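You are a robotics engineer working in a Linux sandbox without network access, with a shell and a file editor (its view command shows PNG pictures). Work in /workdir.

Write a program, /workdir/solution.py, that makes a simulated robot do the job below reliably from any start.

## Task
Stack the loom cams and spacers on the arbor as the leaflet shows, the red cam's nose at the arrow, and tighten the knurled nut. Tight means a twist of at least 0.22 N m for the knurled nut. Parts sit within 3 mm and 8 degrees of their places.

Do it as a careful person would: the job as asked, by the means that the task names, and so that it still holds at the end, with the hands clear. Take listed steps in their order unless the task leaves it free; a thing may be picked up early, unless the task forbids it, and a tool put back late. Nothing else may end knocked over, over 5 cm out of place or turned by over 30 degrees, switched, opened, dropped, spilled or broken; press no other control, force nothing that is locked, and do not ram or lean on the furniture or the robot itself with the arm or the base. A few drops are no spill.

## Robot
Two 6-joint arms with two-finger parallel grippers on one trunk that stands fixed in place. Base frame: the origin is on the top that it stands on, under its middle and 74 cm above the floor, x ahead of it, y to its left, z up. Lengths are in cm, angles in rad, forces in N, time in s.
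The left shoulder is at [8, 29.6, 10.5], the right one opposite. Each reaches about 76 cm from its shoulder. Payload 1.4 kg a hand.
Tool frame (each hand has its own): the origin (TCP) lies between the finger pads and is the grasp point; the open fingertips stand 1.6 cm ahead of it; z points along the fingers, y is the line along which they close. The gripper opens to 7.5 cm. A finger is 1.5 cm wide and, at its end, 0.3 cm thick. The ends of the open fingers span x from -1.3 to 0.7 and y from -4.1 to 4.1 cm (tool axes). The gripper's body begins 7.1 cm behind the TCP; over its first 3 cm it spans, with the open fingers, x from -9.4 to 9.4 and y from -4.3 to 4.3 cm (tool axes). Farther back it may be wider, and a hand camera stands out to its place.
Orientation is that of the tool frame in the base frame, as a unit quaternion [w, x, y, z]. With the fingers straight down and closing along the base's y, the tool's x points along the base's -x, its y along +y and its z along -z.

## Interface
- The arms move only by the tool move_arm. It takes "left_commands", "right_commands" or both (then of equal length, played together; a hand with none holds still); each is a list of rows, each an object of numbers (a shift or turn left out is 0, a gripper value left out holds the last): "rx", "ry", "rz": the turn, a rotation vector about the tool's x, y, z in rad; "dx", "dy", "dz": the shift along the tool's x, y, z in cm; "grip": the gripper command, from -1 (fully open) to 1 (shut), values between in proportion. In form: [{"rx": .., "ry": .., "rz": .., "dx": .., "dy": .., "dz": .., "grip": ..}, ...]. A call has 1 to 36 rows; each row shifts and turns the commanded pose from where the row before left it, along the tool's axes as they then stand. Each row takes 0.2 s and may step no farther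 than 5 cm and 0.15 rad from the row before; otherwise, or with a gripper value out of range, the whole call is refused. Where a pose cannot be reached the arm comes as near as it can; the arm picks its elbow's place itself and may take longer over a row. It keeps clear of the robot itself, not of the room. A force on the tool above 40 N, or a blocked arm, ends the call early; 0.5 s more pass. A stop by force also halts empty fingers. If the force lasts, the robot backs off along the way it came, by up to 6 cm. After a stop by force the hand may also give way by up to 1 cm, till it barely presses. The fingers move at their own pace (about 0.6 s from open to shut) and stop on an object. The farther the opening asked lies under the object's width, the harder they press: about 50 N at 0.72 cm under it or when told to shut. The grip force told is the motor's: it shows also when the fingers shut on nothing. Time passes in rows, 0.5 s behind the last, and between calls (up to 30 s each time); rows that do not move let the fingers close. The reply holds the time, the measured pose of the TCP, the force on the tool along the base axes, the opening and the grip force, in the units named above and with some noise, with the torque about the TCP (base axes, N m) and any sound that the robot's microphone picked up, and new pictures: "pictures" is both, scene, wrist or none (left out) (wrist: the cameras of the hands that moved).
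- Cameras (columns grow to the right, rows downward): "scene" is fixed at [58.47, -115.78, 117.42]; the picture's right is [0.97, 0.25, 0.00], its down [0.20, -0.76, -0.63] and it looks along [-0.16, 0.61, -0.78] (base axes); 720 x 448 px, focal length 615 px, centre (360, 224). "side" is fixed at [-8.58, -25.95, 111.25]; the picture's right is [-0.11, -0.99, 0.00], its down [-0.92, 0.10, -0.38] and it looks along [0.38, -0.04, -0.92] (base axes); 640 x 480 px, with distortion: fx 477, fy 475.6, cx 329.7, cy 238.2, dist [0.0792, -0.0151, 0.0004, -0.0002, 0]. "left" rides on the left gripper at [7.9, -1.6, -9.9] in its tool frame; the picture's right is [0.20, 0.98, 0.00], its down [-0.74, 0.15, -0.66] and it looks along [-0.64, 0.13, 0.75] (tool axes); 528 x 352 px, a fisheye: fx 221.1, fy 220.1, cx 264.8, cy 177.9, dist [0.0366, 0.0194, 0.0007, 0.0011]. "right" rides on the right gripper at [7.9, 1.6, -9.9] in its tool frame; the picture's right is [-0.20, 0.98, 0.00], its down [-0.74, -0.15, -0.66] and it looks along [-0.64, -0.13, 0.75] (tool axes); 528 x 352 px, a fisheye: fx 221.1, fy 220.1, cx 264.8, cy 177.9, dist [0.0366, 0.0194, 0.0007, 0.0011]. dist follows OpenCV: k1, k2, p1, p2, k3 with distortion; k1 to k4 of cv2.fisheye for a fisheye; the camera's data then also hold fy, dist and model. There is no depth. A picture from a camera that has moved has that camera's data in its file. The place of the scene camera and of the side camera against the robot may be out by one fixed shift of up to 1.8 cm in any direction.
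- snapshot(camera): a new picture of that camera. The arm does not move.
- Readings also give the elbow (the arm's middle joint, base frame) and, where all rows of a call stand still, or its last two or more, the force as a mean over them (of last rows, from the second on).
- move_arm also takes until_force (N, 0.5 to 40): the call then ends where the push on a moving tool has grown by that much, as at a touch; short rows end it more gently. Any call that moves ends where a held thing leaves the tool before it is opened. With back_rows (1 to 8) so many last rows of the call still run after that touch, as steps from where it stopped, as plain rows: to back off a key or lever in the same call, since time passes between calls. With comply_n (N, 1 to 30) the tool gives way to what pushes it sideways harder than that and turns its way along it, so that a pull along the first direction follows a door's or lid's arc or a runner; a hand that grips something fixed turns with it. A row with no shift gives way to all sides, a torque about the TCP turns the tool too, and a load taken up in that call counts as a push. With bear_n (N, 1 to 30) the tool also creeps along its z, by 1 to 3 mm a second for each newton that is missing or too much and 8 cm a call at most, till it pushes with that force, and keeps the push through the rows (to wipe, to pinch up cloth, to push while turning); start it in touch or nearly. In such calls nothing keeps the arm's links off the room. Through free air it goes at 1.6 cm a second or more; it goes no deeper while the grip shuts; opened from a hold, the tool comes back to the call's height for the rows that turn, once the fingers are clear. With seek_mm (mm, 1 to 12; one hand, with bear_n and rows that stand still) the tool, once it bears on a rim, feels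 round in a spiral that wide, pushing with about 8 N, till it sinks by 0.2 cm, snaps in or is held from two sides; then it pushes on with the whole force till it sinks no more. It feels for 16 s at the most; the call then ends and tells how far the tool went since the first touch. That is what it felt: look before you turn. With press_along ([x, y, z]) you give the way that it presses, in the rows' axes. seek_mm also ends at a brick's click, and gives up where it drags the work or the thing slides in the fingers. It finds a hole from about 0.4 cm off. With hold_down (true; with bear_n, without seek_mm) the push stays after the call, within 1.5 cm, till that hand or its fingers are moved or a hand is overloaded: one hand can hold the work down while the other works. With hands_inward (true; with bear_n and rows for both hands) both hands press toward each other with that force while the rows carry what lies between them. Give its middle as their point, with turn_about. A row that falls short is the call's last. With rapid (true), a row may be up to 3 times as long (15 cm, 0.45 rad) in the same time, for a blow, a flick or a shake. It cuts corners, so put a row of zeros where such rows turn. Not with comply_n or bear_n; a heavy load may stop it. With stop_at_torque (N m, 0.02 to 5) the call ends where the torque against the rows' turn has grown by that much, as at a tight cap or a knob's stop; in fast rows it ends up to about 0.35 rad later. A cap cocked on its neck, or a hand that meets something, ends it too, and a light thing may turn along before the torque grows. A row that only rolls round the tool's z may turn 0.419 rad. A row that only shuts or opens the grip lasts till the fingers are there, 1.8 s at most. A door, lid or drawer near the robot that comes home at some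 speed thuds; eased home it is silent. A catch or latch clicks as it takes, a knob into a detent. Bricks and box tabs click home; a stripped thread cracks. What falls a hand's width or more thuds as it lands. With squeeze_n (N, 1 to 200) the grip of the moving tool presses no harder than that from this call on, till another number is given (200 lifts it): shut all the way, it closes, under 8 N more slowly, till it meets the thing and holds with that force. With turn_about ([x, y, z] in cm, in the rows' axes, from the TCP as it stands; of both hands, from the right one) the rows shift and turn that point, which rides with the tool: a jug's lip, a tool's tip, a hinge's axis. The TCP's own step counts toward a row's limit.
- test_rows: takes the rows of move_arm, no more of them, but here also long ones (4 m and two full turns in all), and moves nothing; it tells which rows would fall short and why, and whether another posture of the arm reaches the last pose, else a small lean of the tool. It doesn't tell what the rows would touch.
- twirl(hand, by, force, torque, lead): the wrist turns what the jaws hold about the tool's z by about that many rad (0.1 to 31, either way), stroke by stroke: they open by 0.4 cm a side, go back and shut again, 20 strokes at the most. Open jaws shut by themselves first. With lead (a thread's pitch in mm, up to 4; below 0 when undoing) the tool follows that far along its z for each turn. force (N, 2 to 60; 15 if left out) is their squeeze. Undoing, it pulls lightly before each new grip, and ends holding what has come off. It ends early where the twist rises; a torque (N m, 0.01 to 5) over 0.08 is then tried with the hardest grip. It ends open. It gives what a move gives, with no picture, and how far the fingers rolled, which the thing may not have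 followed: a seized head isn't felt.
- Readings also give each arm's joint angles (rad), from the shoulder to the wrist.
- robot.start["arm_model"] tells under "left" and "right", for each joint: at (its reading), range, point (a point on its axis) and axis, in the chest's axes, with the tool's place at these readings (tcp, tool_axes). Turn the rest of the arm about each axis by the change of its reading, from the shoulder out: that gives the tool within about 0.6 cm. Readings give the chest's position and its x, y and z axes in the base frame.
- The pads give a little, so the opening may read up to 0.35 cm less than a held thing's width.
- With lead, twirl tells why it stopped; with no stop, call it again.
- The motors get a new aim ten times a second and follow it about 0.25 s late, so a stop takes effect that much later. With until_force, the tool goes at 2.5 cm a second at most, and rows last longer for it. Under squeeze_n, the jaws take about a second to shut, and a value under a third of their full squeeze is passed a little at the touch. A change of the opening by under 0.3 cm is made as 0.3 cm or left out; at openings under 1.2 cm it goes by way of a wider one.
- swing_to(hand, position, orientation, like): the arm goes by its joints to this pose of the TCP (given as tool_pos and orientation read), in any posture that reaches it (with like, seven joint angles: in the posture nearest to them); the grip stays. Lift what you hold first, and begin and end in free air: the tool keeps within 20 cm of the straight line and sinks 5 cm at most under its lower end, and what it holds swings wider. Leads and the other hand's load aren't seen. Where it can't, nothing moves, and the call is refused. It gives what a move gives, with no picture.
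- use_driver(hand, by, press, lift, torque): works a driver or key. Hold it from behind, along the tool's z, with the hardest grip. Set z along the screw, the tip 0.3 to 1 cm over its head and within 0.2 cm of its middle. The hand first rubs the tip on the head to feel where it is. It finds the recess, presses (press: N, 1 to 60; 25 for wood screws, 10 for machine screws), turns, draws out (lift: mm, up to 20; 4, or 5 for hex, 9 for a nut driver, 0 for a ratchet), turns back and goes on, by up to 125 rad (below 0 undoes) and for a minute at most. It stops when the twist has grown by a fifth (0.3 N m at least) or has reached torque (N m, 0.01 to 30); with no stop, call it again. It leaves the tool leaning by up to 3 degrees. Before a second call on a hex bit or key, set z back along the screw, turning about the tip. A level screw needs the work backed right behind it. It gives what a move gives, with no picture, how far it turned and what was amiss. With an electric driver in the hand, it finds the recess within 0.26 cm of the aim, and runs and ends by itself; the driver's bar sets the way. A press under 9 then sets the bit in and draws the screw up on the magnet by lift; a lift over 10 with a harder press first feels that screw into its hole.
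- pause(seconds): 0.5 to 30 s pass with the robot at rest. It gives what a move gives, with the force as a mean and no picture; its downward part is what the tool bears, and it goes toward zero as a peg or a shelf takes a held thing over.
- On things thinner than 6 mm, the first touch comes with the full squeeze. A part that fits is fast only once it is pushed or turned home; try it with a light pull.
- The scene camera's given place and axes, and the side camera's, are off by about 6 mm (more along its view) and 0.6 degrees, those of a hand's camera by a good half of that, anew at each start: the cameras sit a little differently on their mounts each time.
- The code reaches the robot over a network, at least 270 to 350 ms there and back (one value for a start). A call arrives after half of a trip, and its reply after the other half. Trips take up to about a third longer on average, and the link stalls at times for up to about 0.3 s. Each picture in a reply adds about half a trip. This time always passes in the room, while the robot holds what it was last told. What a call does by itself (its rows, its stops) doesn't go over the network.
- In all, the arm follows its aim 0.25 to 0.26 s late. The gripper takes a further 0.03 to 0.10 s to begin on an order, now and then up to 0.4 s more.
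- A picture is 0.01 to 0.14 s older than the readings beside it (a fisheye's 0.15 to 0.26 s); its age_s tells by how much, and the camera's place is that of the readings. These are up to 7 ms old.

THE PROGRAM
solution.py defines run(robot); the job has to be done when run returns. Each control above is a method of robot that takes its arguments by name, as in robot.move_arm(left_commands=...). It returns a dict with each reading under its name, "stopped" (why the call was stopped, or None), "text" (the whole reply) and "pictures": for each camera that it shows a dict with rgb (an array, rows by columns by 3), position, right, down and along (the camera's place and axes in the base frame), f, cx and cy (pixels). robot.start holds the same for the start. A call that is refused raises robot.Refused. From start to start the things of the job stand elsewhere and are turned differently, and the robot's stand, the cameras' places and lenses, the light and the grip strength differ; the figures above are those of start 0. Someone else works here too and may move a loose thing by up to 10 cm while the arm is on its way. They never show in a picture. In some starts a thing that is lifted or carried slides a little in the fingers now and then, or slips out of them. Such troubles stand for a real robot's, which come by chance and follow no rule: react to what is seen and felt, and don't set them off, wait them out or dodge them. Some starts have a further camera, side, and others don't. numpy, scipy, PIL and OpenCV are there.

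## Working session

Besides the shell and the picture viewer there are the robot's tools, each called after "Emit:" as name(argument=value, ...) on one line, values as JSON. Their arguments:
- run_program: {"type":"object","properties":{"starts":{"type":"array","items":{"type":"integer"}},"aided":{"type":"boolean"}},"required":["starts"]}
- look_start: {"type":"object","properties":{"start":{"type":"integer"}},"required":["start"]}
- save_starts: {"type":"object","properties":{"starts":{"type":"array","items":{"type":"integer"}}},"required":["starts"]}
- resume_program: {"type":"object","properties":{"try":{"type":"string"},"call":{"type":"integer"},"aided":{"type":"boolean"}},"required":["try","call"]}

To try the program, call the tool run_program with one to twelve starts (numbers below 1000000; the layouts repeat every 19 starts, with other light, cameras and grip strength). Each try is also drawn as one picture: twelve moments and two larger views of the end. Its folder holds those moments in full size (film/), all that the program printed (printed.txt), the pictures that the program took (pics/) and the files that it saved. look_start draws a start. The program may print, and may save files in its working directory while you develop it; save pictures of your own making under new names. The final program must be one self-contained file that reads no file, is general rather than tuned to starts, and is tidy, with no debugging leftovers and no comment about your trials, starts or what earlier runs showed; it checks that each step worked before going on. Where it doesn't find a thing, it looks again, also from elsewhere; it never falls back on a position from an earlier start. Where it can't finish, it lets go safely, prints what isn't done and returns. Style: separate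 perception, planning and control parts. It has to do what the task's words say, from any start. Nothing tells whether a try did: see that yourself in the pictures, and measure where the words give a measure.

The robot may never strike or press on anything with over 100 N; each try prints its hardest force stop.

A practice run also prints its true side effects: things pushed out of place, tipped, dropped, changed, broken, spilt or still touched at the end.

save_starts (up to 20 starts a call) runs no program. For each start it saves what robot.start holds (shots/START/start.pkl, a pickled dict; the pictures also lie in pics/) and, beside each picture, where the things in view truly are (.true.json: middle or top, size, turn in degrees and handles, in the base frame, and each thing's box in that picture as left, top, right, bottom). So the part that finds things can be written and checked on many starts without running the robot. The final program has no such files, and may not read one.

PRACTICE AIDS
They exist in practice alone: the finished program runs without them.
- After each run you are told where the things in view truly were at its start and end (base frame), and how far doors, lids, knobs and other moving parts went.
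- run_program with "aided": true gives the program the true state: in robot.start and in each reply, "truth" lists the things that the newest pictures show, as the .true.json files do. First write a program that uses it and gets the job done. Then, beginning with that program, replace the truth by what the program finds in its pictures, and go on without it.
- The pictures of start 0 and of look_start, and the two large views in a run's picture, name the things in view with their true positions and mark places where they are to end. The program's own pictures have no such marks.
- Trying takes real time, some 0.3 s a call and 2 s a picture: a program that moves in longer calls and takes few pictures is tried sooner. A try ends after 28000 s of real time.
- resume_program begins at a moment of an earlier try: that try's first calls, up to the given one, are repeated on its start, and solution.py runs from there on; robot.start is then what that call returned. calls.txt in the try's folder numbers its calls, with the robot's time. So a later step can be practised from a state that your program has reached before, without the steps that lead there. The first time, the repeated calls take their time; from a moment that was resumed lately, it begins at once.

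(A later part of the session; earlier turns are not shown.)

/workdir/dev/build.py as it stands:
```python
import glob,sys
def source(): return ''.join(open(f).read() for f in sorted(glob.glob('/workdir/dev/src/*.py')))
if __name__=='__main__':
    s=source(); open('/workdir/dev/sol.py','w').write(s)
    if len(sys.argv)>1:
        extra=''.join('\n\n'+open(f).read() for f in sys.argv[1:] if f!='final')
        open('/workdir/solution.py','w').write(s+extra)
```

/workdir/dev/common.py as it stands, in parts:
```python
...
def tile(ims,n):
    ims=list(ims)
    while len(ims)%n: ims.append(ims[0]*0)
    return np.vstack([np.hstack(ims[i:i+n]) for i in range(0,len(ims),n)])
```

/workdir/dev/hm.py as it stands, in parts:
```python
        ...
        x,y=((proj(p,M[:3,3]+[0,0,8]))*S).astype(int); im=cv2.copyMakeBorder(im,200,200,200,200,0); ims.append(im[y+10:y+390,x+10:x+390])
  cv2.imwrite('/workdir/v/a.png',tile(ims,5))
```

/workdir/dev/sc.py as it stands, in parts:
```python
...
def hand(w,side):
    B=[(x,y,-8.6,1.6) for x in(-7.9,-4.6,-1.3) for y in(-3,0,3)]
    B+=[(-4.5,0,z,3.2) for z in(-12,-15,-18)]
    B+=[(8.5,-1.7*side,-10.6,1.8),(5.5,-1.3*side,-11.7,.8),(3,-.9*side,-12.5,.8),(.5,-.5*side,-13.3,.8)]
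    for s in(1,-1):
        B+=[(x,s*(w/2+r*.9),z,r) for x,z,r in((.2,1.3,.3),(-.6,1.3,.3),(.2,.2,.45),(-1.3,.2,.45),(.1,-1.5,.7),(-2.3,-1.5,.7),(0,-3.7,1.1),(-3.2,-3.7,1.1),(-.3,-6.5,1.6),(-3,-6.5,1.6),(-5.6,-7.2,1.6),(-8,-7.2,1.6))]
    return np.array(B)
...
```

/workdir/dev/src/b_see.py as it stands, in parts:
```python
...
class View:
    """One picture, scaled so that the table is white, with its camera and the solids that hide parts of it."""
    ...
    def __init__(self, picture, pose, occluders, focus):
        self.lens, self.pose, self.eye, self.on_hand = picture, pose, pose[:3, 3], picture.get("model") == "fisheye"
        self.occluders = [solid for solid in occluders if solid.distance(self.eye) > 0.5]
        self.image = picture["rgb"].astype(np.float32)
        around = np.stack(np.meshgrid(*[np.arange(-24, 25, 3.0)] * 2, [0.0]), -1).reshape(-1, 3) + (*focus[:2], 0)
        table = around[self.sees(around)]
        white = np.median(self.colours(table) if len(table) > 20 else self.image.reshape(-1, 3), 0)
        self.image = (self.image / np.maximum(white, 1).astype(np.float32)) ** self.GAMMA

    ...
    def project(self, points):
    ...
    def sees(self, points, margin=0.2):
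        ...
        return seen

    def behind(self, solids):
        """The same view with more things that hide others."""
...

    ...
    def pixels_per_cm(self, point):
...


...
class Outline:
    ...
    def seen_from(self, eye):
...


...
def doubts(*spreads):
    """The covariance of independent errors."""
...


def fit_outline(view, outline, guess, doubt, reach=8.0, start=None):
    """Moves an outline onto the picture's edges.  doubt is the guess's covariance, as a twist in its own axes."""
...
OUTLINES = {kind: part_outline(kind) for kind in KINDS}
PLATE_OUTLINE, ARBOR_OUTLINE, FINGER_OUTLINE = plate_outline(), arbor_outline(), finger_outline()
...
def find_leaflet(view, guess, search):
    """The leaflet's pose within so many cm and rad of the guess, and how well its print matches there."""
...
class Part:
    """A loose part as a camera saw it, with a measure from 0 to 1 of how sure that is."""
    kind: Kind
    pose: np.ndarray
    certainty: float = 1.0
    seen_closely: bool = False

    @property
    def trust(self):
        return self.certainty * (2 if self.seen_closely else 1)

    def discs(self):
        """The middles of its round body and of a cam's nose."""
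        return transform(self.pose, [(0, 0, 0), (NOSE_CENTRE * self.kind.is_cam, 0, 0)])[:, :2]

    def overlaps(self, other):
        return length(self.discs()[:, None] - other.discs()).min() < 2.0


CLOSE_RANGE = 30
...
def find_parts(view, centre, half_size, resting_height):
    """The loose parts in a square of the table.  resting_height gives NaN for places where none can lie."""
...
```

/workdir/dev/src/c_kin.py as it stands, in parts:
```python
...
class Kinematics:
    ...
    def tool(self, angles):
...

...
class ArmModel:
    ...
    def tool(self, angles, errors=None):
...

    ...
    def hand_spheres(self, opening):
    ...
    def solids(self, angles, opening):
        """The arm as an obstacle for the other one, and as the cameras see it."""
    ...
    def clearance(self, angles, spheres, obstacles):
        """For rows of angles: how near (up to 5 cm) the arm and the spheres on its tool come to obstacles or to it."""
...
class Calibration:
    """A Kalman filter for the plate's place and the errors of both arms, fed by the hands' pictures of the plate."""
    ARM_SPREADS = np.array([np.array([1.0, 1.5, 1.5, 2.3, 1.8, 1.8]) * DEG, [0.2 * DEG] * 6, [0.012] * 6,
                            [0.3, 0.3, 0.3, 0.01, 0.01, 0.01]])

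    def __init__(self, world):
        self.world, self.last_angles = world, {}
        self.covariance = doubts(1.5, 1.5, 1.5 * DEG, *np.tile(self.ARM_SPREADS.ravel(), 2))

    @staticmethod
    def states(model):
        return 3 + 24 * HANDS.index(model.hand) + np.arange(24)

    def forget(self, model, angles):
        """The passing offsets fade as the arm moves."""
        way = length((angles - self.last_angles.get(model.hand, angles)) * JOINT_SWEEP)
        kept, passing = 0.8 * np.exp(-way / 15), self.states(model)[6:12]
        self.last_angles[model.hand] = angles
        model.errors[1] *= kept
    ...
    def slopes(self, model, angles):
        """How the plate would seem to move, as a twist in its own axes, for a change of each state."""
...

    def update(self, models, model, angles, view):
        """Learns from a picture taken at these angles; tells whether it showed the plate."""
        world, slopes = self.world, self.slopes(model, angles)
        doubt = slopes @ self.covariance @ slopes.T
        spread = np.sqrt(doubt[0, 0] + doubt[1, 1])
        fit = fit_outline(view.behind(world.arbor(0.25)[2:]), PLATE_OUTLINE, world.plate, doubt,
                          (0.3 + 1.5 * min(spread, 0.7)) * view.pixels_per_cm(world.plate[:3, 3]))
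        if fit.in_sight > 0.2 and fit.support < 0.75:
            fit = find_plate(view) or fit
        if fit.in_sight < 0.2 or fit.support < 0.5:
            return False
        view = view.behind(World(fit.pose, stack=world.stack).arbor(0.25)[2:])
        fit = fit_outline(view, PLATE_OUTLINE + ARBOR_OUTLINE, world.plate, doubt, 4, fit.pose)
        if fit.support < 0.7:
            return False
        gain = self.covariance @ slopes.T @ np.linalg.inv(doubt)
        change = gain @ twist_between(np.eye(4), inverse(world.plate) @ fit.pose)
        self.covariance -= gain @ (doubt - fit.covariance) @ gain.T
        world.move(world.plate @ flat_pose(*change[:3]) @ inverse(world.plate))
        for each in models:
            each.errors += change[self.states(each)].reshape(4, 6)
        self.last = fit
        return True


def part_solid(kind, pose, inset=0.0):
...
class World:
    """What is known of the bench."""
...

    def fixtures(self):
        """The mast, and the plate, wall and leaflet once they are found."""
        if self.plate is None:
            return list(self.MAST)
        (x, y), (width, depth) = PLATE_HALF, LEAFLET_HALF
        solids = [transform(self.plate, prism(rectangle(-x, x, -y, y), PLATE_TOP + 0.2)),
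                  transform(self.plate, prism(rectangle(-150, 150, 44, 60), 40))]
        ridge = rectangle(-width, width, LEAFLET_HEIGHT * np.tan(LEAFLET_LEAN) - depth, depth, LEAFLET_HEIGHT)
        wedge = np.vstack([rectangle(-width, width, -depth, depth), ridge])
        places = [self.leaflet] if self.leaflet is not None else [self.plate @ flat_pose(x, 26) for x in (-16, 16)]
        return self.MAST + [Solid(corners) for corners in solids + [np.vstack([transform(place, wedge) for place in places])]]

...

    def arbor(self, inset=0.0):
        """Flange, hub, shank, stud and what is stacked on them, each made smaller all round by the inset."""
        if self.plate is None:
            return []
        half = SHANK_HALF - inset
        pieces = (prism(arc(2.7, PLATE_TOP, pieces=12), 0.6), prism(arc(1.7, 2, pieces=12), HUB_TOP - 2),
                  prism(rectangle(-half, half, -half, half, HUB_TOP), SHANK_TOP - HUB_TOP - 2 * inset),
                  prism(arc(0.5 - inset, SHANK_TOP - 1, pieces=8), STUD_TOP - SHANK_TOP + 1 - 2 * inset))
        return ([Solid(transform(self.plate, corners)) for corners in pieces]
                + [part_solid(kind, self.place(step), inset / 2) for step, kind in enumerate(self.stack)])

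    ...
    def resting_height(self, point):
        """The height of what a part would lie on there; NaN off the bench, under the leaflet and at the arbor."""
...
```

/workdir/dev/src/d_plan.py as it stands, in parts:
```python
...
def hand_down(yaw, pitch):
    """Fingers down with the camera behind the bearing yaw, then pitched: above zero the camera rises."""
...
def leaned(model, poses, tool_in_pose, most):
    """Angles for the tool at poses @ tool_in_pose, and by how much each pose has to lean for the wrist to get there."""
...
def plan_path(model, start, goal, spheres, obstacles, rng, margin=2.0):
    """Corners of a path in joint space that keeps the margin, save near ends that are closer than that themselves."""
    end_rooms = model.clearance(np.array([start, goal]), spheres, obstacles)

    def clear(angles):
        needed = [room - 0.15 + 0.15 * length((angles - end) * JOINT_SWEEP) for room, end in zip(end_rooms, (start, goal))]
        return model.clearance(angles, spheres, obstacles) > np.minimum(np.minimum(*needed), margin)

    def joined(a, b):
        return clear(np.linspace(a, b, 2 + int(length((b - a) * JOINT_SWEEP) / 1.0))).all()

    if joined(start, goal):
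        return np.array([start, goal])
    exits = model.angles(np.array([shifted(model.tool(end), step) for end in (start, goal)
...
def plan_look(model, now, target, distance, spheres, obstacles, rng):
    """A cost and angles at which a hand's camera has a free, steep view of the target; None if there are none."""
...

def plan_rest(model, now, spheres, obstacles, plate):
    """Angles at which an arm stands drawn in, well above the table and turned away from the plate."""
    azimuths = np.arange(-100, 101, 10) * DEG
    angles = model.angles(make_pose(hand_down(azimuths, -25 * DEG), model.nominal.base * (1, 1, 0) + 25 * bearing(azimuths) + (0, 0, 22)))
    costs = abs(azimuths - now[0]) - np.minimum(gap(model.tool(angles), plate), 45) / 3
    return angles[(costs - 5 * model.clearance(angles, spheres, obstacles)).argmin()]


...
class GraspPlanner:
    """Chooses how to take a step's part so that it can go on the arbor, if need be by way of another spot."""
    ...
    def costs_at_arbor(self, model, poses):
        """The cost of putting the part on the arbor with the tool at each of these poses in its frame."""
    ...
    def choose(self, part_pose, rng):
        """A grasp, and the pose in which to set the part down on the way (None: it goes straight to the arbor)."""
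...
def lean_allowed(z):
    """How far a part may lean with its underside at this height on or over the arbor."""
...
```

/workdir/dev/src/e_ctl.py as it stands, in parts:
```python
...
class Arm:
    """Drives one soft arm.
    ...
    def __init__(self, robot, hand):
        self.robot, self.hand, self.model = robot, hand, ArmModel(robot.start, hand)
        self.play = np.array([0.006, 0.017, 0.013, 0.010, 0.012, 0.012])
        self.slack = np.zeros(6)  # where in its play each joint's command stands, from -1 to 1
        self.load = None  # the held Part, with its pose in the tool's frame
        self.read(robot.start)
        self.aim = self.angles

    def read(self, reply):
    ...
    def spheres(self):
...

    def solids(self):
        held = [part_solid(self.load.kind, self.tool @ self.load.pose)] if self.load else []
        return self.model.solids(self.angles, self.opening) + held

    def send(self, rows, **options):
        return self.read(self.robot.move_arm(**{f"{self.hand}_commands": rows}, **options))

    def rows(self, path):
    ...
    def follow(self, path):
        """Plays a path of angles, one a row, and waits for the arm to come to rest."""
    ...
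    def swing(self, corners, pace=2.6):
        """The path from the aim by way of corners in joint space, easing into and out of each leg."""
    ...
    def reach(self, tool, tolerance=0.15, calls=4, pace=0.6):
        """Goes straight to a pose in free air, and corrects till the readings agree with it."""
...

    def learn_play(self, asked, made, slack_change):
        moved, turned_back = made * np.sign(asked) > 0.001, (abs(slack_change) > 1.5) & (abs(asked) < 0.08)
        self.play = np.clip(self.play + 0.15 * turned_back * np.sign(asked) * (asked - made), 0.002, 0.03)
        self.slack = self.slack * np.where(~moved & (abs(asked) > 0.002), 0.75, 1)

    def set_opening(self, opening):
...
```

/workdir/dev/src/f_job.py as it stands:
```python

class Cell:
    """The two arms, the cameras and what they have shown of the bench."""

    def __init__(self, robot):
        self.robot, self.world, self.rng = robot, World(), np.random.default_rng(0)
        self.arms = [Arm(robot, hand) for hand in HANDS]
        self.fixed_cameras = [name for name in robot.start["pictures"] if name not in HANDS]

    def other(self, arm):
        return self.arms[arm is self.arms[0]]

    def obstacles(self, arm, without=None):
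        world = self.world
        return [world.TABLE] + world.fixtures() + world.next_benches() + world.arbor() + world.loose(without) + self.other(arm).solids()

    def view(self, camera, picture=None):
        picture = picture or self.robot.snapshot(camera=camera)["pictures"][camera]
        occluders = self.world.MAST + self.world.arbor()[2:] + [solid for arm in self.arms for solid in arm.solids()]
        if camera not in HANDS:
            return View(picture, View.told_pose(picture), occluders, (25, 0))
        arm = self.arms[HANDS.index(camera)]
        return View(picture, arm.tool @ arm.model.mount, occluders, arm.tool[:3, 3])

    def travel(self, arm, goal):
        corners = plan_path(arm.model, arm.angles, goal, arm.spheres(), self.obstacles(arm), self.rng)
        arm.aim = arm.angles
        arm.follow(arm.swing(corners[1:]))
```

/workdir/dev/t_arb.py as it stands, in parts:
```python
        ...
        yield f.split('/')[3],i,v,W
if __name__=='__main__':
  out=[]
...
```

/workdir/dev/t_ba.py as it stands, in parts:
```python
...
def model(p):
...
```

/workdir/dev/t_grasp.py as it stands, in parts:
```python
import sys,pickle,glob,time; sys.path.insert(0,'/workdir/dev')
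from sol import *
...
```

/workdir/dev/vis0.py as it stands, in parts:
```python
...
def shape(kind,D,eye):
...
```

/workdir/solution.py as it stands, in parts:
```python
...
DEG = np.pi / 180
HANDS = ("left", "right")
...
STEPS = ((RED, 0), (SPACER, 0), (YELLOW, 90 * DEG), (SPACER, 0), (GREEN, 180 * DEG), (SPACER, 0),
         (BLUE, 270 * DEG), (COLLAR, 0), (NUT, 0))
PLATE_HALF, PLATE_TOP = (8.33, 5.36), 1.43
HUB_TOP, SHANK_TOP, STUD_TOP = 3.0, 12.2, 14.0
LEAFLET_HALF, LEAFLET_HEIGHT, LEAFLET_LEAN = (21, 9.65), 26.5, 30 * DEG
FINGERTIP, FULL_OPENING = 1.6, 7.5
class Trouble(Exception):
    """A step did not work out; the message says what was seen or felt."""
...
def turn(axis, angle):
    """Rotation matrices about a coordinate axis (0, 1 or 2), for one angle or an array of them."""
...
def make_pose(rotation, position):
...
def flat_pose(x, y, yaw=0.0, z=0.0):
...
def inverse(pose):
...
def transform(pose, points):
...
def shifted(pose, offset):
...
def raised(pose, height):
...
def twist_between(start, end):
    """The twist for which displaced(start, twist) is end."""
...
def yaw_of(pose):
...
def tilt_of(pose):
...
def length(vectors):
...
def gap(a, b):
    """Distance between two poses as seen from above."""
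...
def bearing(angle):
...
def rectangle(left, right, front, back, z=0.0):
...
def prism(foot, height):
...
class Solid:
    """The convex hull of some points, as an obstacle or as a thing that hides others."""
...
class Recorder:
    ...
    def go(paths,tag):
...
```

```bash
cd /workdir && python - <<'EOF'
p='dev/src/e_ctl.py'; s=open(p).read()
old=s[s.index('    def solids(self):'):s.index('    def send(')]
new='''    def solids(self):
        return self.model.solids(self.angles, self.opening)

    def load_solids(self):
        return [part_solid(self.load.kind, self.tool @ self.load.pose)] if self.load else []

'''
s=s.replace(old,new)
s=s.replace('''        self.load = None  # the held Part, with its pose in the tool's frame
''','''        self.load = None  # the held Part, with its pose in the tool's frame
        self.rest = None  # the angles at which it is out of the way
''')
s=s.replace('''    def learn_play(''','''    def push(self, tool, pace=0.3):
        """Goes straight towards a pose where something may be in the way; returns by how much it stays above it."""
        self.follow(self.line(tool, pace))
        return self.tool[2, 3] - self.model.tool(self.aim)[2, 3]

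    def learn_play(''')
s+='''
    def holds(self, kind):
        return -0.45 < self.opening - 2 * kind.radius < 0.3 and self.squeeze > 8
'''
open(p,'w').write(s)

p='dev/src/d_plan.py'; s=open(p).read()
s=s.replace('''    end_rooms = model.clearance(np.array([start, goal]), spheres, obstacles)
''','''    end_rooms = model.clearance(np.array([start, goal]), spheres, obstacles)
    if not end_rooms[1] > 0:
        raise Trouble(f"there is no room for the {model.hand} arm where it should go")
''')
open(p,'w').write(s)

open('dev/src/f_job.py','w').write('''

class Cell:
    """The two arms, the cameras and what they have shown of the bench."""

    def __init__(self, robot):
        self.robot, self.world, self.rng = robot, World(), np.random.default_rng(0)
        self.arms = [Arm(robot, hand) for hand in HANDS]
        self.calibration = Calibration(self.world, [arm.model for arm in self.arms])
        self.fixed_poses = {name: View.told_pose(picture) for name, picture in robot.start["pictures"].items()
                            if name not in HANDS}

    def arm(self, hand):
        return self.arms[HANDS.index(hand)]

    def other(self, arm):
        return self.arms[arm is self.arms[0]]

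    def obstacles(self, arm):
        return [self.world.TABLE] + self.world.obstacles() + self.other(arm).solids()

    def travel(self, arm, goal):
        """Moves an arm round all obstacles, with the other one out of the way."""
        if goal is not arm.rest:
            self.park(self.other(arm))
        corners = plan_path(arm.model, arm.angles, goal, arm.spheres(), self.obstacles(arm), self.rng)
        arm.aim = arm.angles
        arm.follow(arm.swing(corners[1:]))

    def park(self, arm):
        if arm.rest is not None and abs(arm.angles - arm.rest).max() > 0.1:
            self.travel(arm, arm.rest)

    def view(self, camera, picture=None):
        picture = picture or self.robot.snapshot(camera=camera)["pictures"][camera]
        occluders = self.world.MAST + [solid for arm in self.arms for solid in arm.solids()]
        if camera not in HANDS:
            return View(picture, self.fixed_poses[camera], occluders, (25, 0))
        arm = self.arm(camera)
        return View(picture, arm.tool @ arm.model.mount, occluders, arm.tool[:3, 3])

    def look(self, arm):
        """A new view of a hand's camera, and whether it showed the plate and so served the calibration."""
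        self.calibration.forget(arm.model, arm.angles)
        view = self.view(arm.hand)
        if self.calibration.update(arm.model, arm.angles, view.behind(arm.load_solids())):
            return self.view(arm.hand, view.lens), True
        return view, False

    def look_at(self, target, distance, arms, roll=None):
        """Brings the best placed of these arms to where its camera has a good view of the target."""
        plans = []
        for arm in arms:
            other, now = self.other(arm), arm.angles if roll is None else np.r_[arm.angles[:5], roll]
            obstacles = [self.world.TABLE] + self.world.obstacles() + other.model.solids(other.rest, FULL_OPENING)
            plan = plan_look(arm.model, now, target, distance, arm.spheres(), obstacles, self.rng)
            if plan:
                plans.append((plan[0] + length(target - arm.model.nominal.base) / 10, plan[1], arm))
        if not plans:
            return None
        _, angles, arm = min(plans, key=lambda plan: plan[0])
        self.travel(arm, angles)
        return arm

    def note_parts(self, view):
        world = self.world
        view = view.behind(world.arbor()[2:] + ([world.leaflet_solid()] if world.leaflet is not None else []))
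        centre, half_size = (view.eye, CLOSE_RANGE - 4) if view.on_hand else (world.plate[:3, 3], 62)
        world.note(find_parts(view, centre, half_size, world.resting_height), view)

    def overview(self):
        """Looks at the whole bench with the fixed cameras, with both arms out of the way."""
        for arm in self.arms:
            self.park(arm)
        views = [self.view(camera) for camera in self.fixed_poses]
        for camera, view in zip(self.fixed_poses, views):
            fit = fit_outline(view, PLATE_OUTLINE, self.world.plate, doubts(1.5, 1.5, 1e-3, 1e-4, 1e-4, 0.03), 12)
            if fit.support > 0.5 and fit.in_sight > 0.3:
                view.pose = self.fixed_poses[camera] = shifted(view.pose, (self.world.plate - fit.pose)[:3, 3])
        self.note_leaflet(views)
        for view in views:
            self.note_parts(view)

    def note_leaflet(self, views):
        pose, match = max((find_leaflet(view, self.world.plate @ flat_pose(0, 31), (22, 10, 16 * DEG)) for view in views),
                          key=lambda found: found[1])
        if match > 0.5:
            self.world.leaflet = pose

    def find_bench(self):
        """Finds the plate and the leaflet; if the plate is hidden, it lifts the arms and looks from elsewhere."""
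        for azimuth in (None, 70 * DEG, 0, 35 * DEG, 100 * DEG):
            for arm in self.arms if azimuth is not None else ():
                arm.reach(arm.model.tool(leaned(arm.model, raised(arm.tool, max(22 - arm.tool[2, 3], 0)), np.eye(4), 40 * DEG)[0]), 0.5)
                self.travel(arm, drawn_in(arm.model, azimuth * arm.model.nominal.side))
            views = [self.view(camera, self.robot.start["pictures"][camera] if azimuth is None else None)
                     for camera in (*self.fixed_poses, *HANDS)]
            fits = [fit for fit in map(find_plate, views) if fit and fit.support > 0.55 and fit.in_sight > 0.25]
            if fits:
                pose = max(fits, key=lambda fit: fit.support * fit.in_sight ** 0.5).pose
                self.world.plate = flat_pose(*pose[:2, 3], yaw_of(pose))
                self.note_leaflet(views[:len(self.fixed_poses)])
                return
        raise Trouble("no camera shows the base plate")

    def prepare(self):
        """Finds the bench's fixtures, calibrates both arms on the plate and maps the loose parts."""
        for arm in self.arms:
            view = self.view(arm.hand, self.robot.start["pictures"][arm.hand])
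            view.occluders = []
            fit = fit_outline(view, FINGER_OUTLINE, arm.tool, doubts(0.3, 0.3, 0.3, 0.006, 0.006, 0.006), 12)
            if fit.support > 0.4:
                arm.model.mount = inverse(fit.pose) @ view.pose
        self.find_bench()
        world = self.world
        for arm in self.arms:
            arm.rest = plan_rest(arm.model, arm.angles, arm.spheres(), world.obstacles(), world.plate)
        for arm in sorted(self.arms, key=lambda arm: -length(world.plate[:3, 3] - arm.model.nominal.base)):
            for roll in (0, -2.5, 2.5, 0):
                if self.look_at(world.plate[:3, 3] + (*self.rng.normal(0, 3, 2), 4), 24, [arm], roll):
                    self.look(arm)
        self.overview()

    def find(self, kind):
        """A part of this kind that a hand's camera has just seen from close by."""
        world = self.world
        places = [world.plate[:3, 3]] + [transform(world.plate, (x, y, 0)) for x in (0, 18, -18, 36, -36, 52, -52)
                                         for y in (14, -4, -22)]
        for place in (None, None, *places):
            for _ in range(4):
                part = world.likeliest(kind)
                if part is None:
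                    break
                world.parts.remove(part)
                arm = self.look_at(part.pose[:3, 3] + (0, 0, 1), 17, self.arms)
                if arm:
                    self.note_parts(self.look(arm)[0])
                    seen = world.likeliest(kind, near=part.pose)
                    if seen:
                        return seen
            if place is None:
                self.overview()
            elif arm := self.look_at(place, 24, self.arms):
                self.note_parts(self.look(arm)[0])
        raise Trouble(f"no {kind.name} is to be found")


class Job:
    """Works through the leaflet's steps."""

    def __init__(self, robot):
        self.cell = Cell(robot)
        self.world = self.cell.world

    def sight(self, arm, part):
        """Measures anew a part that lies under the open hand."""
        view = self.cell.look(arm)[0].behind(self.world.arbor()[2:])
        guess = flat_pose(*part.pose[:2, 3], yaw_of(part.pose), self.world.resting_height(part.pose[:3, 3]))
        fit = fit_outline(view, OUTLINES[part.kind], guess, doubts(0.5, 0.5, 0.3, 0.015, 0.015, 0.1 if part.kind.is_cam else 1e-3),
                          0.6 * view.pixels_per_cm(guess[:3, 3]))
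        say("sight", part.kind.name, fit.support, fit.in_sight, twist_between(part.pose, fit.pose), fit.pose[2, 3], view=view, show=[(OUTLINES[part.kind], fit.pose)])
        if fit.support < 0.5:
            self.cell.note_parts(view)
            raise Trouble(f"the {part.kind.name} is not where it was seen")
        part.pose = flat_pose(*fit.pose[:2, 3], yaw_of(fit.pose), fit.pose[2, 3])

    def take(self, part, grasp):
        """Grips a part on the table, steering by the hand's camera, and lifts it."""
        arm, kind = self.cell.arm(grasp.model.hand), part.kind
        arm.set_opening(grasp.opening)
        self.cell.travel(arm, arm.model.angles(raised(part.pose @ grasp.pose, GraspPlanner.READY)))
        self.sight(arm, part)
        for height, tolerance in ((kind.height + 0.6, 0.3), (0, 0.2)):
            for _ in range(3):
                arm.reach(raised(part.pose @ grasp.pose, height), tolerance, 1 if height == 0 else 3)
                self.sight(arm, part)
                miss = twist_between(arm.tool, raised(part.pose @ grasp.pose, height))[:3]
                say("miss", height, miss)
                if length(miss) < 1.3 * tolerance:
                    break
        if length(miss) > 0.7:
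            raise Trouble(f"the {arm.hand} hand does not get round the {kind.name}")
        arm.set_opening(0)
        say("grip", arm.opening, arm.squeeze)
        if not arm.holds(kind):
            raise Trouble(f"the fingers closed to {arm.opening} cm, which does not fit the {kind.name}")
        in_tool = inverse(arm.tool) @ part.pose
        arm.load = Part(kind, shifted(in_tool, (0, -in_tool[1, 3], 0)))
        self.world.parts.remove(part)
        arm.reach(raised(arm.tool, GraspPlanner.READY), 0.6, 1)
        return arm

    def watch_load(self, arm):
        """Checks that the part is still in the fingers and measures how it sits there."""
        view, plate_seen = self.cell.look(arm)
        kind = arm.load.kind
        if not arm.holds(kind):
            raise Trouble(f"the {kind.name} has slipped out of the fingers")
        fit = fit_outline(view, OUTLINES[kind], arm.tool @ arm.load.pose, doubts(0.2, 0.2, 0.2, 0.02, 0.02, 0.1 if kind.is_cam else 1e-3), 7)
        say("load", fit.support, plate_seen, twist_between(np.eye(4), inverse(arm.tool @ arm.load.pose) @ fit.pose),
            twist_between(np.eye(4), inverse(self.world.plate) @ fit.pose), view=view, show=[(OUTLINES[kind], fit.pose), (PLATE_OUTLINE + ARBOR_OUTLINE, self.world.plate)])
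        if fit.support > 0.5:
            arm.load.pose = inverse(arm.tool) @ fit.pose
        return plate_seen

    def set_down(self, arm, spot):
        """Lays the held part on the table."""
        self.cell.travel(arm, arm.model.angles(raised(spot, GraspPlanner.READY) @ inverse(arm.load.pose)))
        self.watch_load(arm)
        arm.reach(raised(spot, 1) @ inverse(arm.load.pose), 0.3, 2)
        for depth in (0.1, 0.4, 0.7, 1.0):
            if arm.push(raised(spot, -depth) @ inverse(arm.load.pose)) > 0.3:
                break
        part = Part(arm.load.kind, spot, 1.0, True)
        arm.set_opening(2 * part.kind.radius + 2)
        arm.load = None
        self.world.parts.append(part)
        arm.follow(arm.line(raised(arm.tool, GraspPlanner.READY)))

    def on_arbor(self, arm, step, z, load):
        """The tool's pose that has the part's underside at this height on the arbor's axis."""
        kind, yaw = STEPS[step]
        place = self.world.place(step, z)
        if not kind.is_cam:
            place = flat_pose(*place[:2, 3], yaw_of(arm.tool @ load), z)
        return arm.model.tool(leaned(arm.model, place, inverse(load), lean_allowed(z))[0])

    def centre(self, arm, step, z, tolerance):
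        """Brings the held part on to the arbor's axis at this height, as the hand's camera sees both."""
        for _ in range(5):
            goal = self.on_arbor(arm, step, z, arm.load.pose)
            arm.reach(goal, 0.7 * tolerance, 2)
            plate_seen = self.watch_load(arm)
            miss = twist_between(arm.tool @ arm.load.pose, self.on_arbor(arm, step, z, arm.load.pose) @ arm.load.pose)
            say("centre", z, miss, "lean", tilt_of(arm.tool @ arm.load.pose) / DEG)
            if plate_seen and length(miss[:2]) < tolerance and abs(miss[2]) < 0.25:
                return
        if not plate_seen or length(miss[:2]) > 2 * tolerance:
            raise Trouble(f"the {arm.load.kind.name} does not come to rest over the arbor")

    def carry_to_arbor(self, arm, planner):
        step, load = planner.step, arm.load.pose
        self.watch_load(arm)
        spins = [0] if arm.load.kind.is_cam else np.arange(0, 2 * np.pi, 10 * DEG)
        spun = make_pose(turn(2, spins), (0, 0, 0)) @ inverse(load)
        best = spun[planner.costs_at_arbor(arm.model, spun).argmin()]
        self.cell.travel(arm, leaned(arm.model, self.world.place(step, STUD_TOP + 2), best, lean_allowed(STUD_TOP + 2))[0])
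        self.watch_load(arm)

    def thread(self, arm, step):
        """Slides the held cam or ring down the arbor and lets it go."""
        kind, seat = arm.load.kind, self.world.place(step)[2, 3]
        self.centre(arm, step, STUD_TOP + 0.45, 0.11)
        heights = np.arange(seat, SHANK_TOP, 0.2)
        angles = arm.model.angles(np.array([self.on_arbor(arm, step, z, arm.load.pose) for z in heights]))
        room = arm.model.clearance(angles, arm.model.hand_spheres(arm.opening)[-14:], self.world.arbor())
        lowest = heights[room < 0.3].max(initial=seat - 0.2) + 0.2
        say("lowest", lowest, seat)
        for z in (STUD_TOP - 0.7, SHANK_TOP + 0.4, SHANK_TOP - 0.8, *np.arange(SHANK_TOP - 2.5, lowest + 0.7, -2.0), lowest):
            lag = arm.push(self.on_arbor(arm, step, max(z, lowest), arm.load.pose))
            say("down", z, lag)
            if lag > 0.5:
                self.watch_load(arm)
                raise Trouble(f"the {kind.name} catches on the arbor")
            if z == SHANK_TOP + 0.4:
                self.centre(arm, step, z, 0.11)
            else:
                self.watch_load(arm)
        load, arm.load = arm.load.pose, None
        arm.set_opening(2 * kind.radius + 1.6)
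        for z in (SHANK_TOP, STUD_TOP + 1):
            arm.follow(arm.line(self.on_arbor(arm, step, max(z, lowest + 1), load), 1.0))
        view = self.cell.look(arm)[0].behind(self.world.arbor(0.25)[2:4])
        fit = fit_outline(view, OUTLINES[kind], self.world.place(step), doubts(0.05, 0.05, 0.5, 0.01, 0.01, 0.08), 5)
        say("placed", fit.support, fit.in_sight, twist_between(self.world.place(step), fit.pose), view=view, show=[(OUTLINES[kind], fit.pose)])
        self.world.stack.append(kind)

    def fetch(self, step):
        """Takes up the step's part and brings it over the arbor; returns the arm that holds it."""
        cell, kind = self.cell, STEPS[step][0]
        for _ in range(4):
            part = cell.find(kind)
            planner = GraspPlanner(self.world, step, {
                arm.model: self.world.obstacles(part) + cell.other(arm).model.solids(cell.other(arm).rest, FULL_OPENING)
                for arm in cell.arms})
            grasp, spot = planner.choose(part.pose, cell.rng)
            say("plan", kind.name, part.pose[:3, 3], grasp.model.hand, np.arcsin(grasp.pose[2, 0]) / DEG, planner.cost, None if spot is None else spot[:2, 3])
            arm = self.take(part, grasp)
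            if spot is None:
                self.carry_to_arbor(arm, planner)
                return arm
            self.set_down(arm, spot)
        raise Trouble(f"the {kind.name} does not get to where it can be taken to the arbor")
''')

p='dev/src/c_kin.py'; s=open(p).read()
old=s[s.index('    def fixtures(self):'):s.index('    def arbor(self')]
new='''    def likeliest(self, kind, near=None):
        """The part of this kind to go for; with near, only one that was clearly seen there from close by."""
        parts = [part for part in self.parts if part.kind is kind]
        if near is not None:
            parts = [part for part in parts if part.seen_closely and part.certainty > 0.35 and gap(part.pose, near) < 5]
        return max(parts, key=lambda part: min(part.certainty, 0.5) - gap(part.pose, self.plate) / 500, default=None)

    def leaflet_solid(self):
        """The leaflet, or all the room in which it may stand as long as it is not found."""
        width, depth = LEAFLET_HALF
        ridge = rectangle(-width, width, LEAFLET_HEIGHT * np.tan(LEAFLET_LEAN) - depth, depth, LEAFLET_HEIGHT)
        wedge = np.vstack([rectangle(-width, width, -depth, depth), ridge])
        places = [self.leaflet] if self.leaflet is not None else [self.plate @ flat_pose(x, 26) for x in (-16, 16)]
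        return Solid(np.vstack([transform(place, wedge) for place in places]))

    def obstacles(self, without=None):
        """All that stands on the table, with the wall and the room over the benches to either side."""
        if self.plate is None:
            return list(self.MAST)
        x, y = PLATE_HALF
        boxes = (prism(rectangle(-x, x, -y, y), PLATE_TOP + 0.2), prism(rectangle(-150, 150, 44, 60), 40),
                 prism(rectangle(-150, -70, -34, 48), 27), prism(rectangle(70, 150, -34, 48), 27))
        loose = [part_solid(part.kind, part.pose) for part in self.parts if part is not without and part.certainty > 0.35]
        return self.MAST + [Solid(transform(self.plate, box)) for box in boxes] + [self.leaflet_solid()] + self.arbor() + loose

'''
s=s.replace(old,new)
s=s.replace('''    def __init__(self, world):
        self.world, self.last_angles = world, {}''','''    def __init__(self, world, models):
        self.world, self.models, self.last_angles = world, models, {}''')
s=s.replace("    def update(self, models, model, angles, view):","    def update(self, model, angles, view):").replace("for each in models:","for each in self.models:")
s=s.replace('''        world, slopes = self.world, self.slopes(model, angles)
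''','''        world, slopes = self.world, self.slopes(model, angles)
        if length(view.eye - world.plate[:3, 3]) > 55:
            return False
''')
open(p,'w').write(s)
p='dev/src/d_plan.py'; s=open(p).read()
old=s[s.index('def plan_rest('):s.index('    costs = abs(azimuths')]
new='''def drawn_in(model, azimuths):
    """Angles at which the hand stands near the arm's foot, well above the table."""
    positions = model.nominal.base * (1, 1, 0) + 25 * bearing(azimuths) + (0, 0, 22)
    return model.nominal.angles(make_pose(hand_down(azimuths, -25 * DEG), positions))


def plan_rest(model, now, spheres, obstacles, plate):
    """Angles at which an arm stands drawn in and turned away from the plate."""
    azimuths = np.arange(-100, 101, 10) * DEG
    angles = drawn_in(model, azimuths)
'''
s=s.replace(old,new)
open(p,'w').write(s)
p='dev/src/b_see.py'; s=open(p).read()
s=s.replace('''self.lens, self.pose, self.eye, self.on_hand = picture, pose, pose[:3, 3], picture.get("model") == "fisheye"''','''self.lens, self.pose, self.on_hand = picture, pose, picture.get("model") == "fisheye"''')
s=s.replace('''    @staticmethod
    def told_pose''','''    @property
    def eye(self):
        return self.pose[:3, 3]

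    @staticmethod
    def told_pose''')
open(p,'w').write(s)
EOF
cat > dev/rec.py <<'EOF'
import pickle, time, traceback, os
np.set_printoptions(precision=2, suppress=True, linewidth=200)
REC=None
class Recorder:
    def __init__(s, robot):
        global REC
        s.robot=robot; s.start=robot.start; s.Refused=robot.Refused; s.log=[('start',{},robot.start)]; s.notes=[]; s.lines=[]; REC=s
    def __getattr__(s, name):
        def call(**k):
            r=getattr(s.robot,name)(**k); s.log.append((name,k,r))
            if r.get('stopped') or 'sound' in r.get('text','').lower() or 'heard' in r.get('text','').lower(): say('CALL',name,r.get('stopped'),[l for l in r['text'].split('\n') if 'sound' in l.lower() or 'heard' in l.lower()])
            return r
        return call
    def note(s,*a): s.notes.append((len(s.log)-1,*a))
    def save(s):
        for _,_,r in s.log:
            for p in (r.get('pictures') or {}).values():
                if not isinstance(p['rgb'],bytes): p['rgb']=cv2.imencode('.png',p['rgb'])[1].tobytes()
        pickle.dump((s.log,s.notes),open('log.pkl','wb')); open('say.txt','w').write('\n'.join(s.lines)+'\n')
def say(*a,view=None,show=()):
    if REC is None: return
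    t=[r.get('t') for _,_,r in REC.log[-3:] if r.get('t') is not None]
    line=f"{len(REC.log)-1} t{t[-1] if t else 0:.0f} "+' '.join(f'{x:.2f}' if isinstance(x,(float,np.floating)) else str(np.r_[x[:3],x[3:]/DEG]) if isinstance(x,np.ndarray) and x.shape==(6,) else str(x) for x in a); REC.lines.append(line)
    if view is not None:
        pts=[]
        for O,pose in show:
            P=transform(pose,O.seen_from(transform(inverse(pose),view.eye))); pts.append((view.project(P),view.sees(P)))
        REC.note('view',line,view.pose.copy(),pts,[p for _,p in show])
EOF
cat > dev/e3.py <<'EOF'
def run(robot):
    R=Recorder(robot)
    try:
        J=Job(R); J.cell.prepare(); say('parts',[(p.kind.name[:3],p.pose[:2,3].round(1).tolist(),round(float(p.certainty),2)) for p in J.world.parts],J.world.plate[:2,3])
        for step in range(8):
            arm=J.fetch(step); J.thread(arm,step)
        for a in J.cell.arms: J.cell.park(a)
    except Exception: print(traceback.format_exc()[-900:])
    print(len(J.world.stack),R.lines[-3:]); R.save()
EOF
python dev/build.py dev/rec.py dev/e3.py && python -c "import ast;ast.parse(open('solution.py').read())"
```

```text
(no output)
```

Emit:
run_program(starts=[13], aided=true)

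```text
start 13: the program ran to its end; ended at 155 s after 52 calls; force stops 0; side effects: wj cam red is still touched; picture: runs/010_start13/film.png
truly, at the start (base frame, cm): loom cam middle [47.8, 27.1, 0.6], turned -5.0 degrees; cam spacer middle [29.9, 32.4, 0.6], turned 68.0 degrees; loom cam middle [18.1, 1.5, 0.6], turned 168.0 degrees; cam spacer middle [56.1, 36.5, 0.6], turned 153.0 degrees; loom cam middle [33.2, 50.7, 0.6], turned 125.0 degrees; cam spacer middle [17.0, 32.4, 0.6], turned 152.0 degrees; loom cam middle [40.2, 15.0, 0.6], turned 24.0 degrees; thrust collar middle [-0.5, 13.8, 0.5], turned -28.0 degrees; knurled nut middle [18.8, -12.8, 0.9], turned -132.0 degrees; cam leaflet middle [54.5, 3.4, 13.3], turned -131.0 degrees
truly, at the end (base frame, cm): loom cam middle [31.5, 22.0, 12.5], turned -135.0 degrees; cam spacer middle [29.9, 32.4, 0.6], turned 68.0 degrees; loom cam middle [18.1, 1.5, 0.6], turned 168.0 degrees; cam spacer middle [56.1, 36.5, 0.6], turned 153.0 degrees; loom cam middle [33.2, 50.7, 0.6], turned 125.0 degrees; cam spacer middle [17.0, 32.4, 0.6], turned 152.0 degrees; loom cam middle [40.2, 15.0, 0.6], turned 24.0 degrees; thrust collar middle [-0.5, 13.8, 0.5], turned -28.0 degrees; knurled nut middle [18.8, -12.8, 0.9], turned -132.0 degrees; cam leaflet middle [54.5, 3.4, 13.3], turned -131.0 degrees
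Traceback (most recent call last):
  File "solution.py", line 1482, in run
    arm=J.fetch(step); J.thread(arm,step)
                       ~~~~~~~~^^^^^^^^^^
  File "solution.py", line 1415, in thread
    raise Trouble(f"the {kind.name} catches on the arbor")
<run_path>.Trouble: the red cam catches on the arbor

0 ['50 t152 centre 12.60 [ 0.04 -0.02  0.13 -0.01 -0.29 -0.13] lean 0.30', '51 t154 down 11.40 0.53', '52 t154 load 0.96 True [-0.01 -0.01  0.01 -0.09  0.07  0.08] [-0.09 -0.08 11.9   0.51  0.18  0.43]']
```

```bash
cd /workdir && cat runs/010_start13/say.txt; cat > dev/vw.py <<'EOF'
"""python dev/vw.py RUN idx... : overlays of noted views"""
import sys,pickle,glob,cv2,numpy as np
sys.path.insert(0,'/workdir/dev'); from common import tile
def loadlog(run):
    log,N=pickle.load(open(glob.glob(f'/workdir/runs/{run}*/log.pkl')[0],'rb'))
    for _,_,r in log:
        for p in (r.get('pictures') or {}).values():
            if isinstance(p['rgb'],bytes): p['rgb']=cv2.imdecode(np.frombuffer(p['rgb'],np.uint8),1)
    return log,N
def draw(log,n,crop,scale):
    i,_,line,pose,pts,_=n; j=i
    while not log[j][2].get('pictures'): j-=1
    im=list(log[j][2]['pictures'].values())[0]['rgb'][:,:,::-1]; im=cv2.resize(im,None,fx=scale,fy=scale,interpolation=cv2.INTER_CUBIC)
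    for P,s in pts:
        for u,ok in zip(P,s):
            x,y=np.round((u+.5)*scale-.5).astype(int)
            if ok and 0<=x<im.shape[1]-1 and 0<=y<im.shape[0]-1: im[y:y+1+(scale>2),x:x+2]=(255,0,255)
    if crop: im=cv2.getRectSubPix(im,(int(2*crop*scale),)*2,tuple(map(float,pts[0][0].mean(0)*scale)))
    cv2.putText(im,line[:40],(3,14),0,.45,(0,0,255)); return im
if __name__=='__main__':
    a=sys.argv[1:]; crop=0; scale=1.5; cols=2
    if a[0]=='-c': crop=int(a[1]); scale=150/crop; cols=5; a=a[2:]
    ims=[]
    for x in a:
        if '_' in x: log,N=loadlog(x); continue
        ims+=[draw(log,n,crop,scale) for n in N if n[1]=='view' and (n[0]==int(x) if x.isdigit() else x in n[2])]
    cv2.imwrite('/workdir/v/a.png',tile(ims[:30],cols)); print(len(ims))
EOF
python dev/vw.py 010_ sight load
```

```text
21 t85 parts [('yel', [22.5, 1.5], 0.72), ('thr', [2.1, 14.4], 0.71), ('blu', [40.1, 14.1], 0.74), ('red', [47.6, 26.8], 0.71), ('gre', [34.8, 49.5], 0.67), ('spa', [57.2, 36.3], 0.96), ('spa', [17.8, 32.1], 0.93), ('spa', [30.8, 32.1], 0.92), ('knu', [19.7, -13.4], 0.9)] [33.29 22.39]
24 t102 plan red cam [47.69 26.66 -0.03] left 0.00 2.25 None
28 t115 sight red cam 1.00 1.00 [-0.08  0.    0.05 -0.04 -0.   -0.07] 0.02
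30 t117 sight red cam 1.00 1.00 [-0.    0.03 -0.04  0.17  0.17 -0.  ] -0.02
30 t117 miss 1.80 [-0.07 -0.04 -0.14]
32 t120 sight red cam 1.00 1.00 [ 0.04 -0.03  0.03  0.18 -0.07  0.13] 0.01
32 t120 miss 0 [-0.08 -0.01 -0.05]
33 t122 grip 4.51 59.80
35 t125 load 1.00 False [-0.01  0.01  0.06  0.56  0.11 -0.17] [-13.06   6.85   3.47  -0.91   1.29 129.65]
38 t137 load 1.00 True [-0.01 -0.01  0.03  0.03  0.13 -0.09] [ 0.31 -0.12 16.32  7.49  3.79 -0.21]
41 t141 load 1.00 True [ 0.06  0.04 -0.2  -0.89  2.62 -0.64] [ 0.16  0.12 14.26  2.48  4.64 -0.97]
41 t141 centre 14.45 [ 0.03  0.19  0.19 -2.53  1.31  0.88] lean 5.26
44 t144 load 1.00 True [-0.05 -0.03  0.06 -0.46  0.6   0.31] [-0.08 -0.05 14.49  2.93  2.47  0.38]
44 t144 centre 14.45 [-0.02 -0.09 -0.04 -0.65  0.06 -0.4 ] lean 3.83
44 t144 lowest 5.60 3.00
45 t147 down 13.30 0.23
46 t147 load 1.00 True [-0.04 -0.03  0.06 -0.28  0.36  0.25] [ 0.07  0.11 13.52  1.35  0.94 -0.1 ]
47 t149 down 12.60 0.13
50 t152 load 1.00 True [-0.01 -0.01  0.01 -0.2   0.08  0.03] [ 0.01 -0.04 12.47 -0.22 -0.2   0.13]
50 t152 centre 12.60 [ 0.04 -0.02  0.13 -0.01 -0.29 -0.13] lean 0.30
51 t154 down 11.40 0.53
52 t154 load 0.96 True [-0.01 -0.01  0.01 -0.09  0.07  0.08] [-0.09 -0.08 11.9   0.51  0.18  0.43]
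10
```

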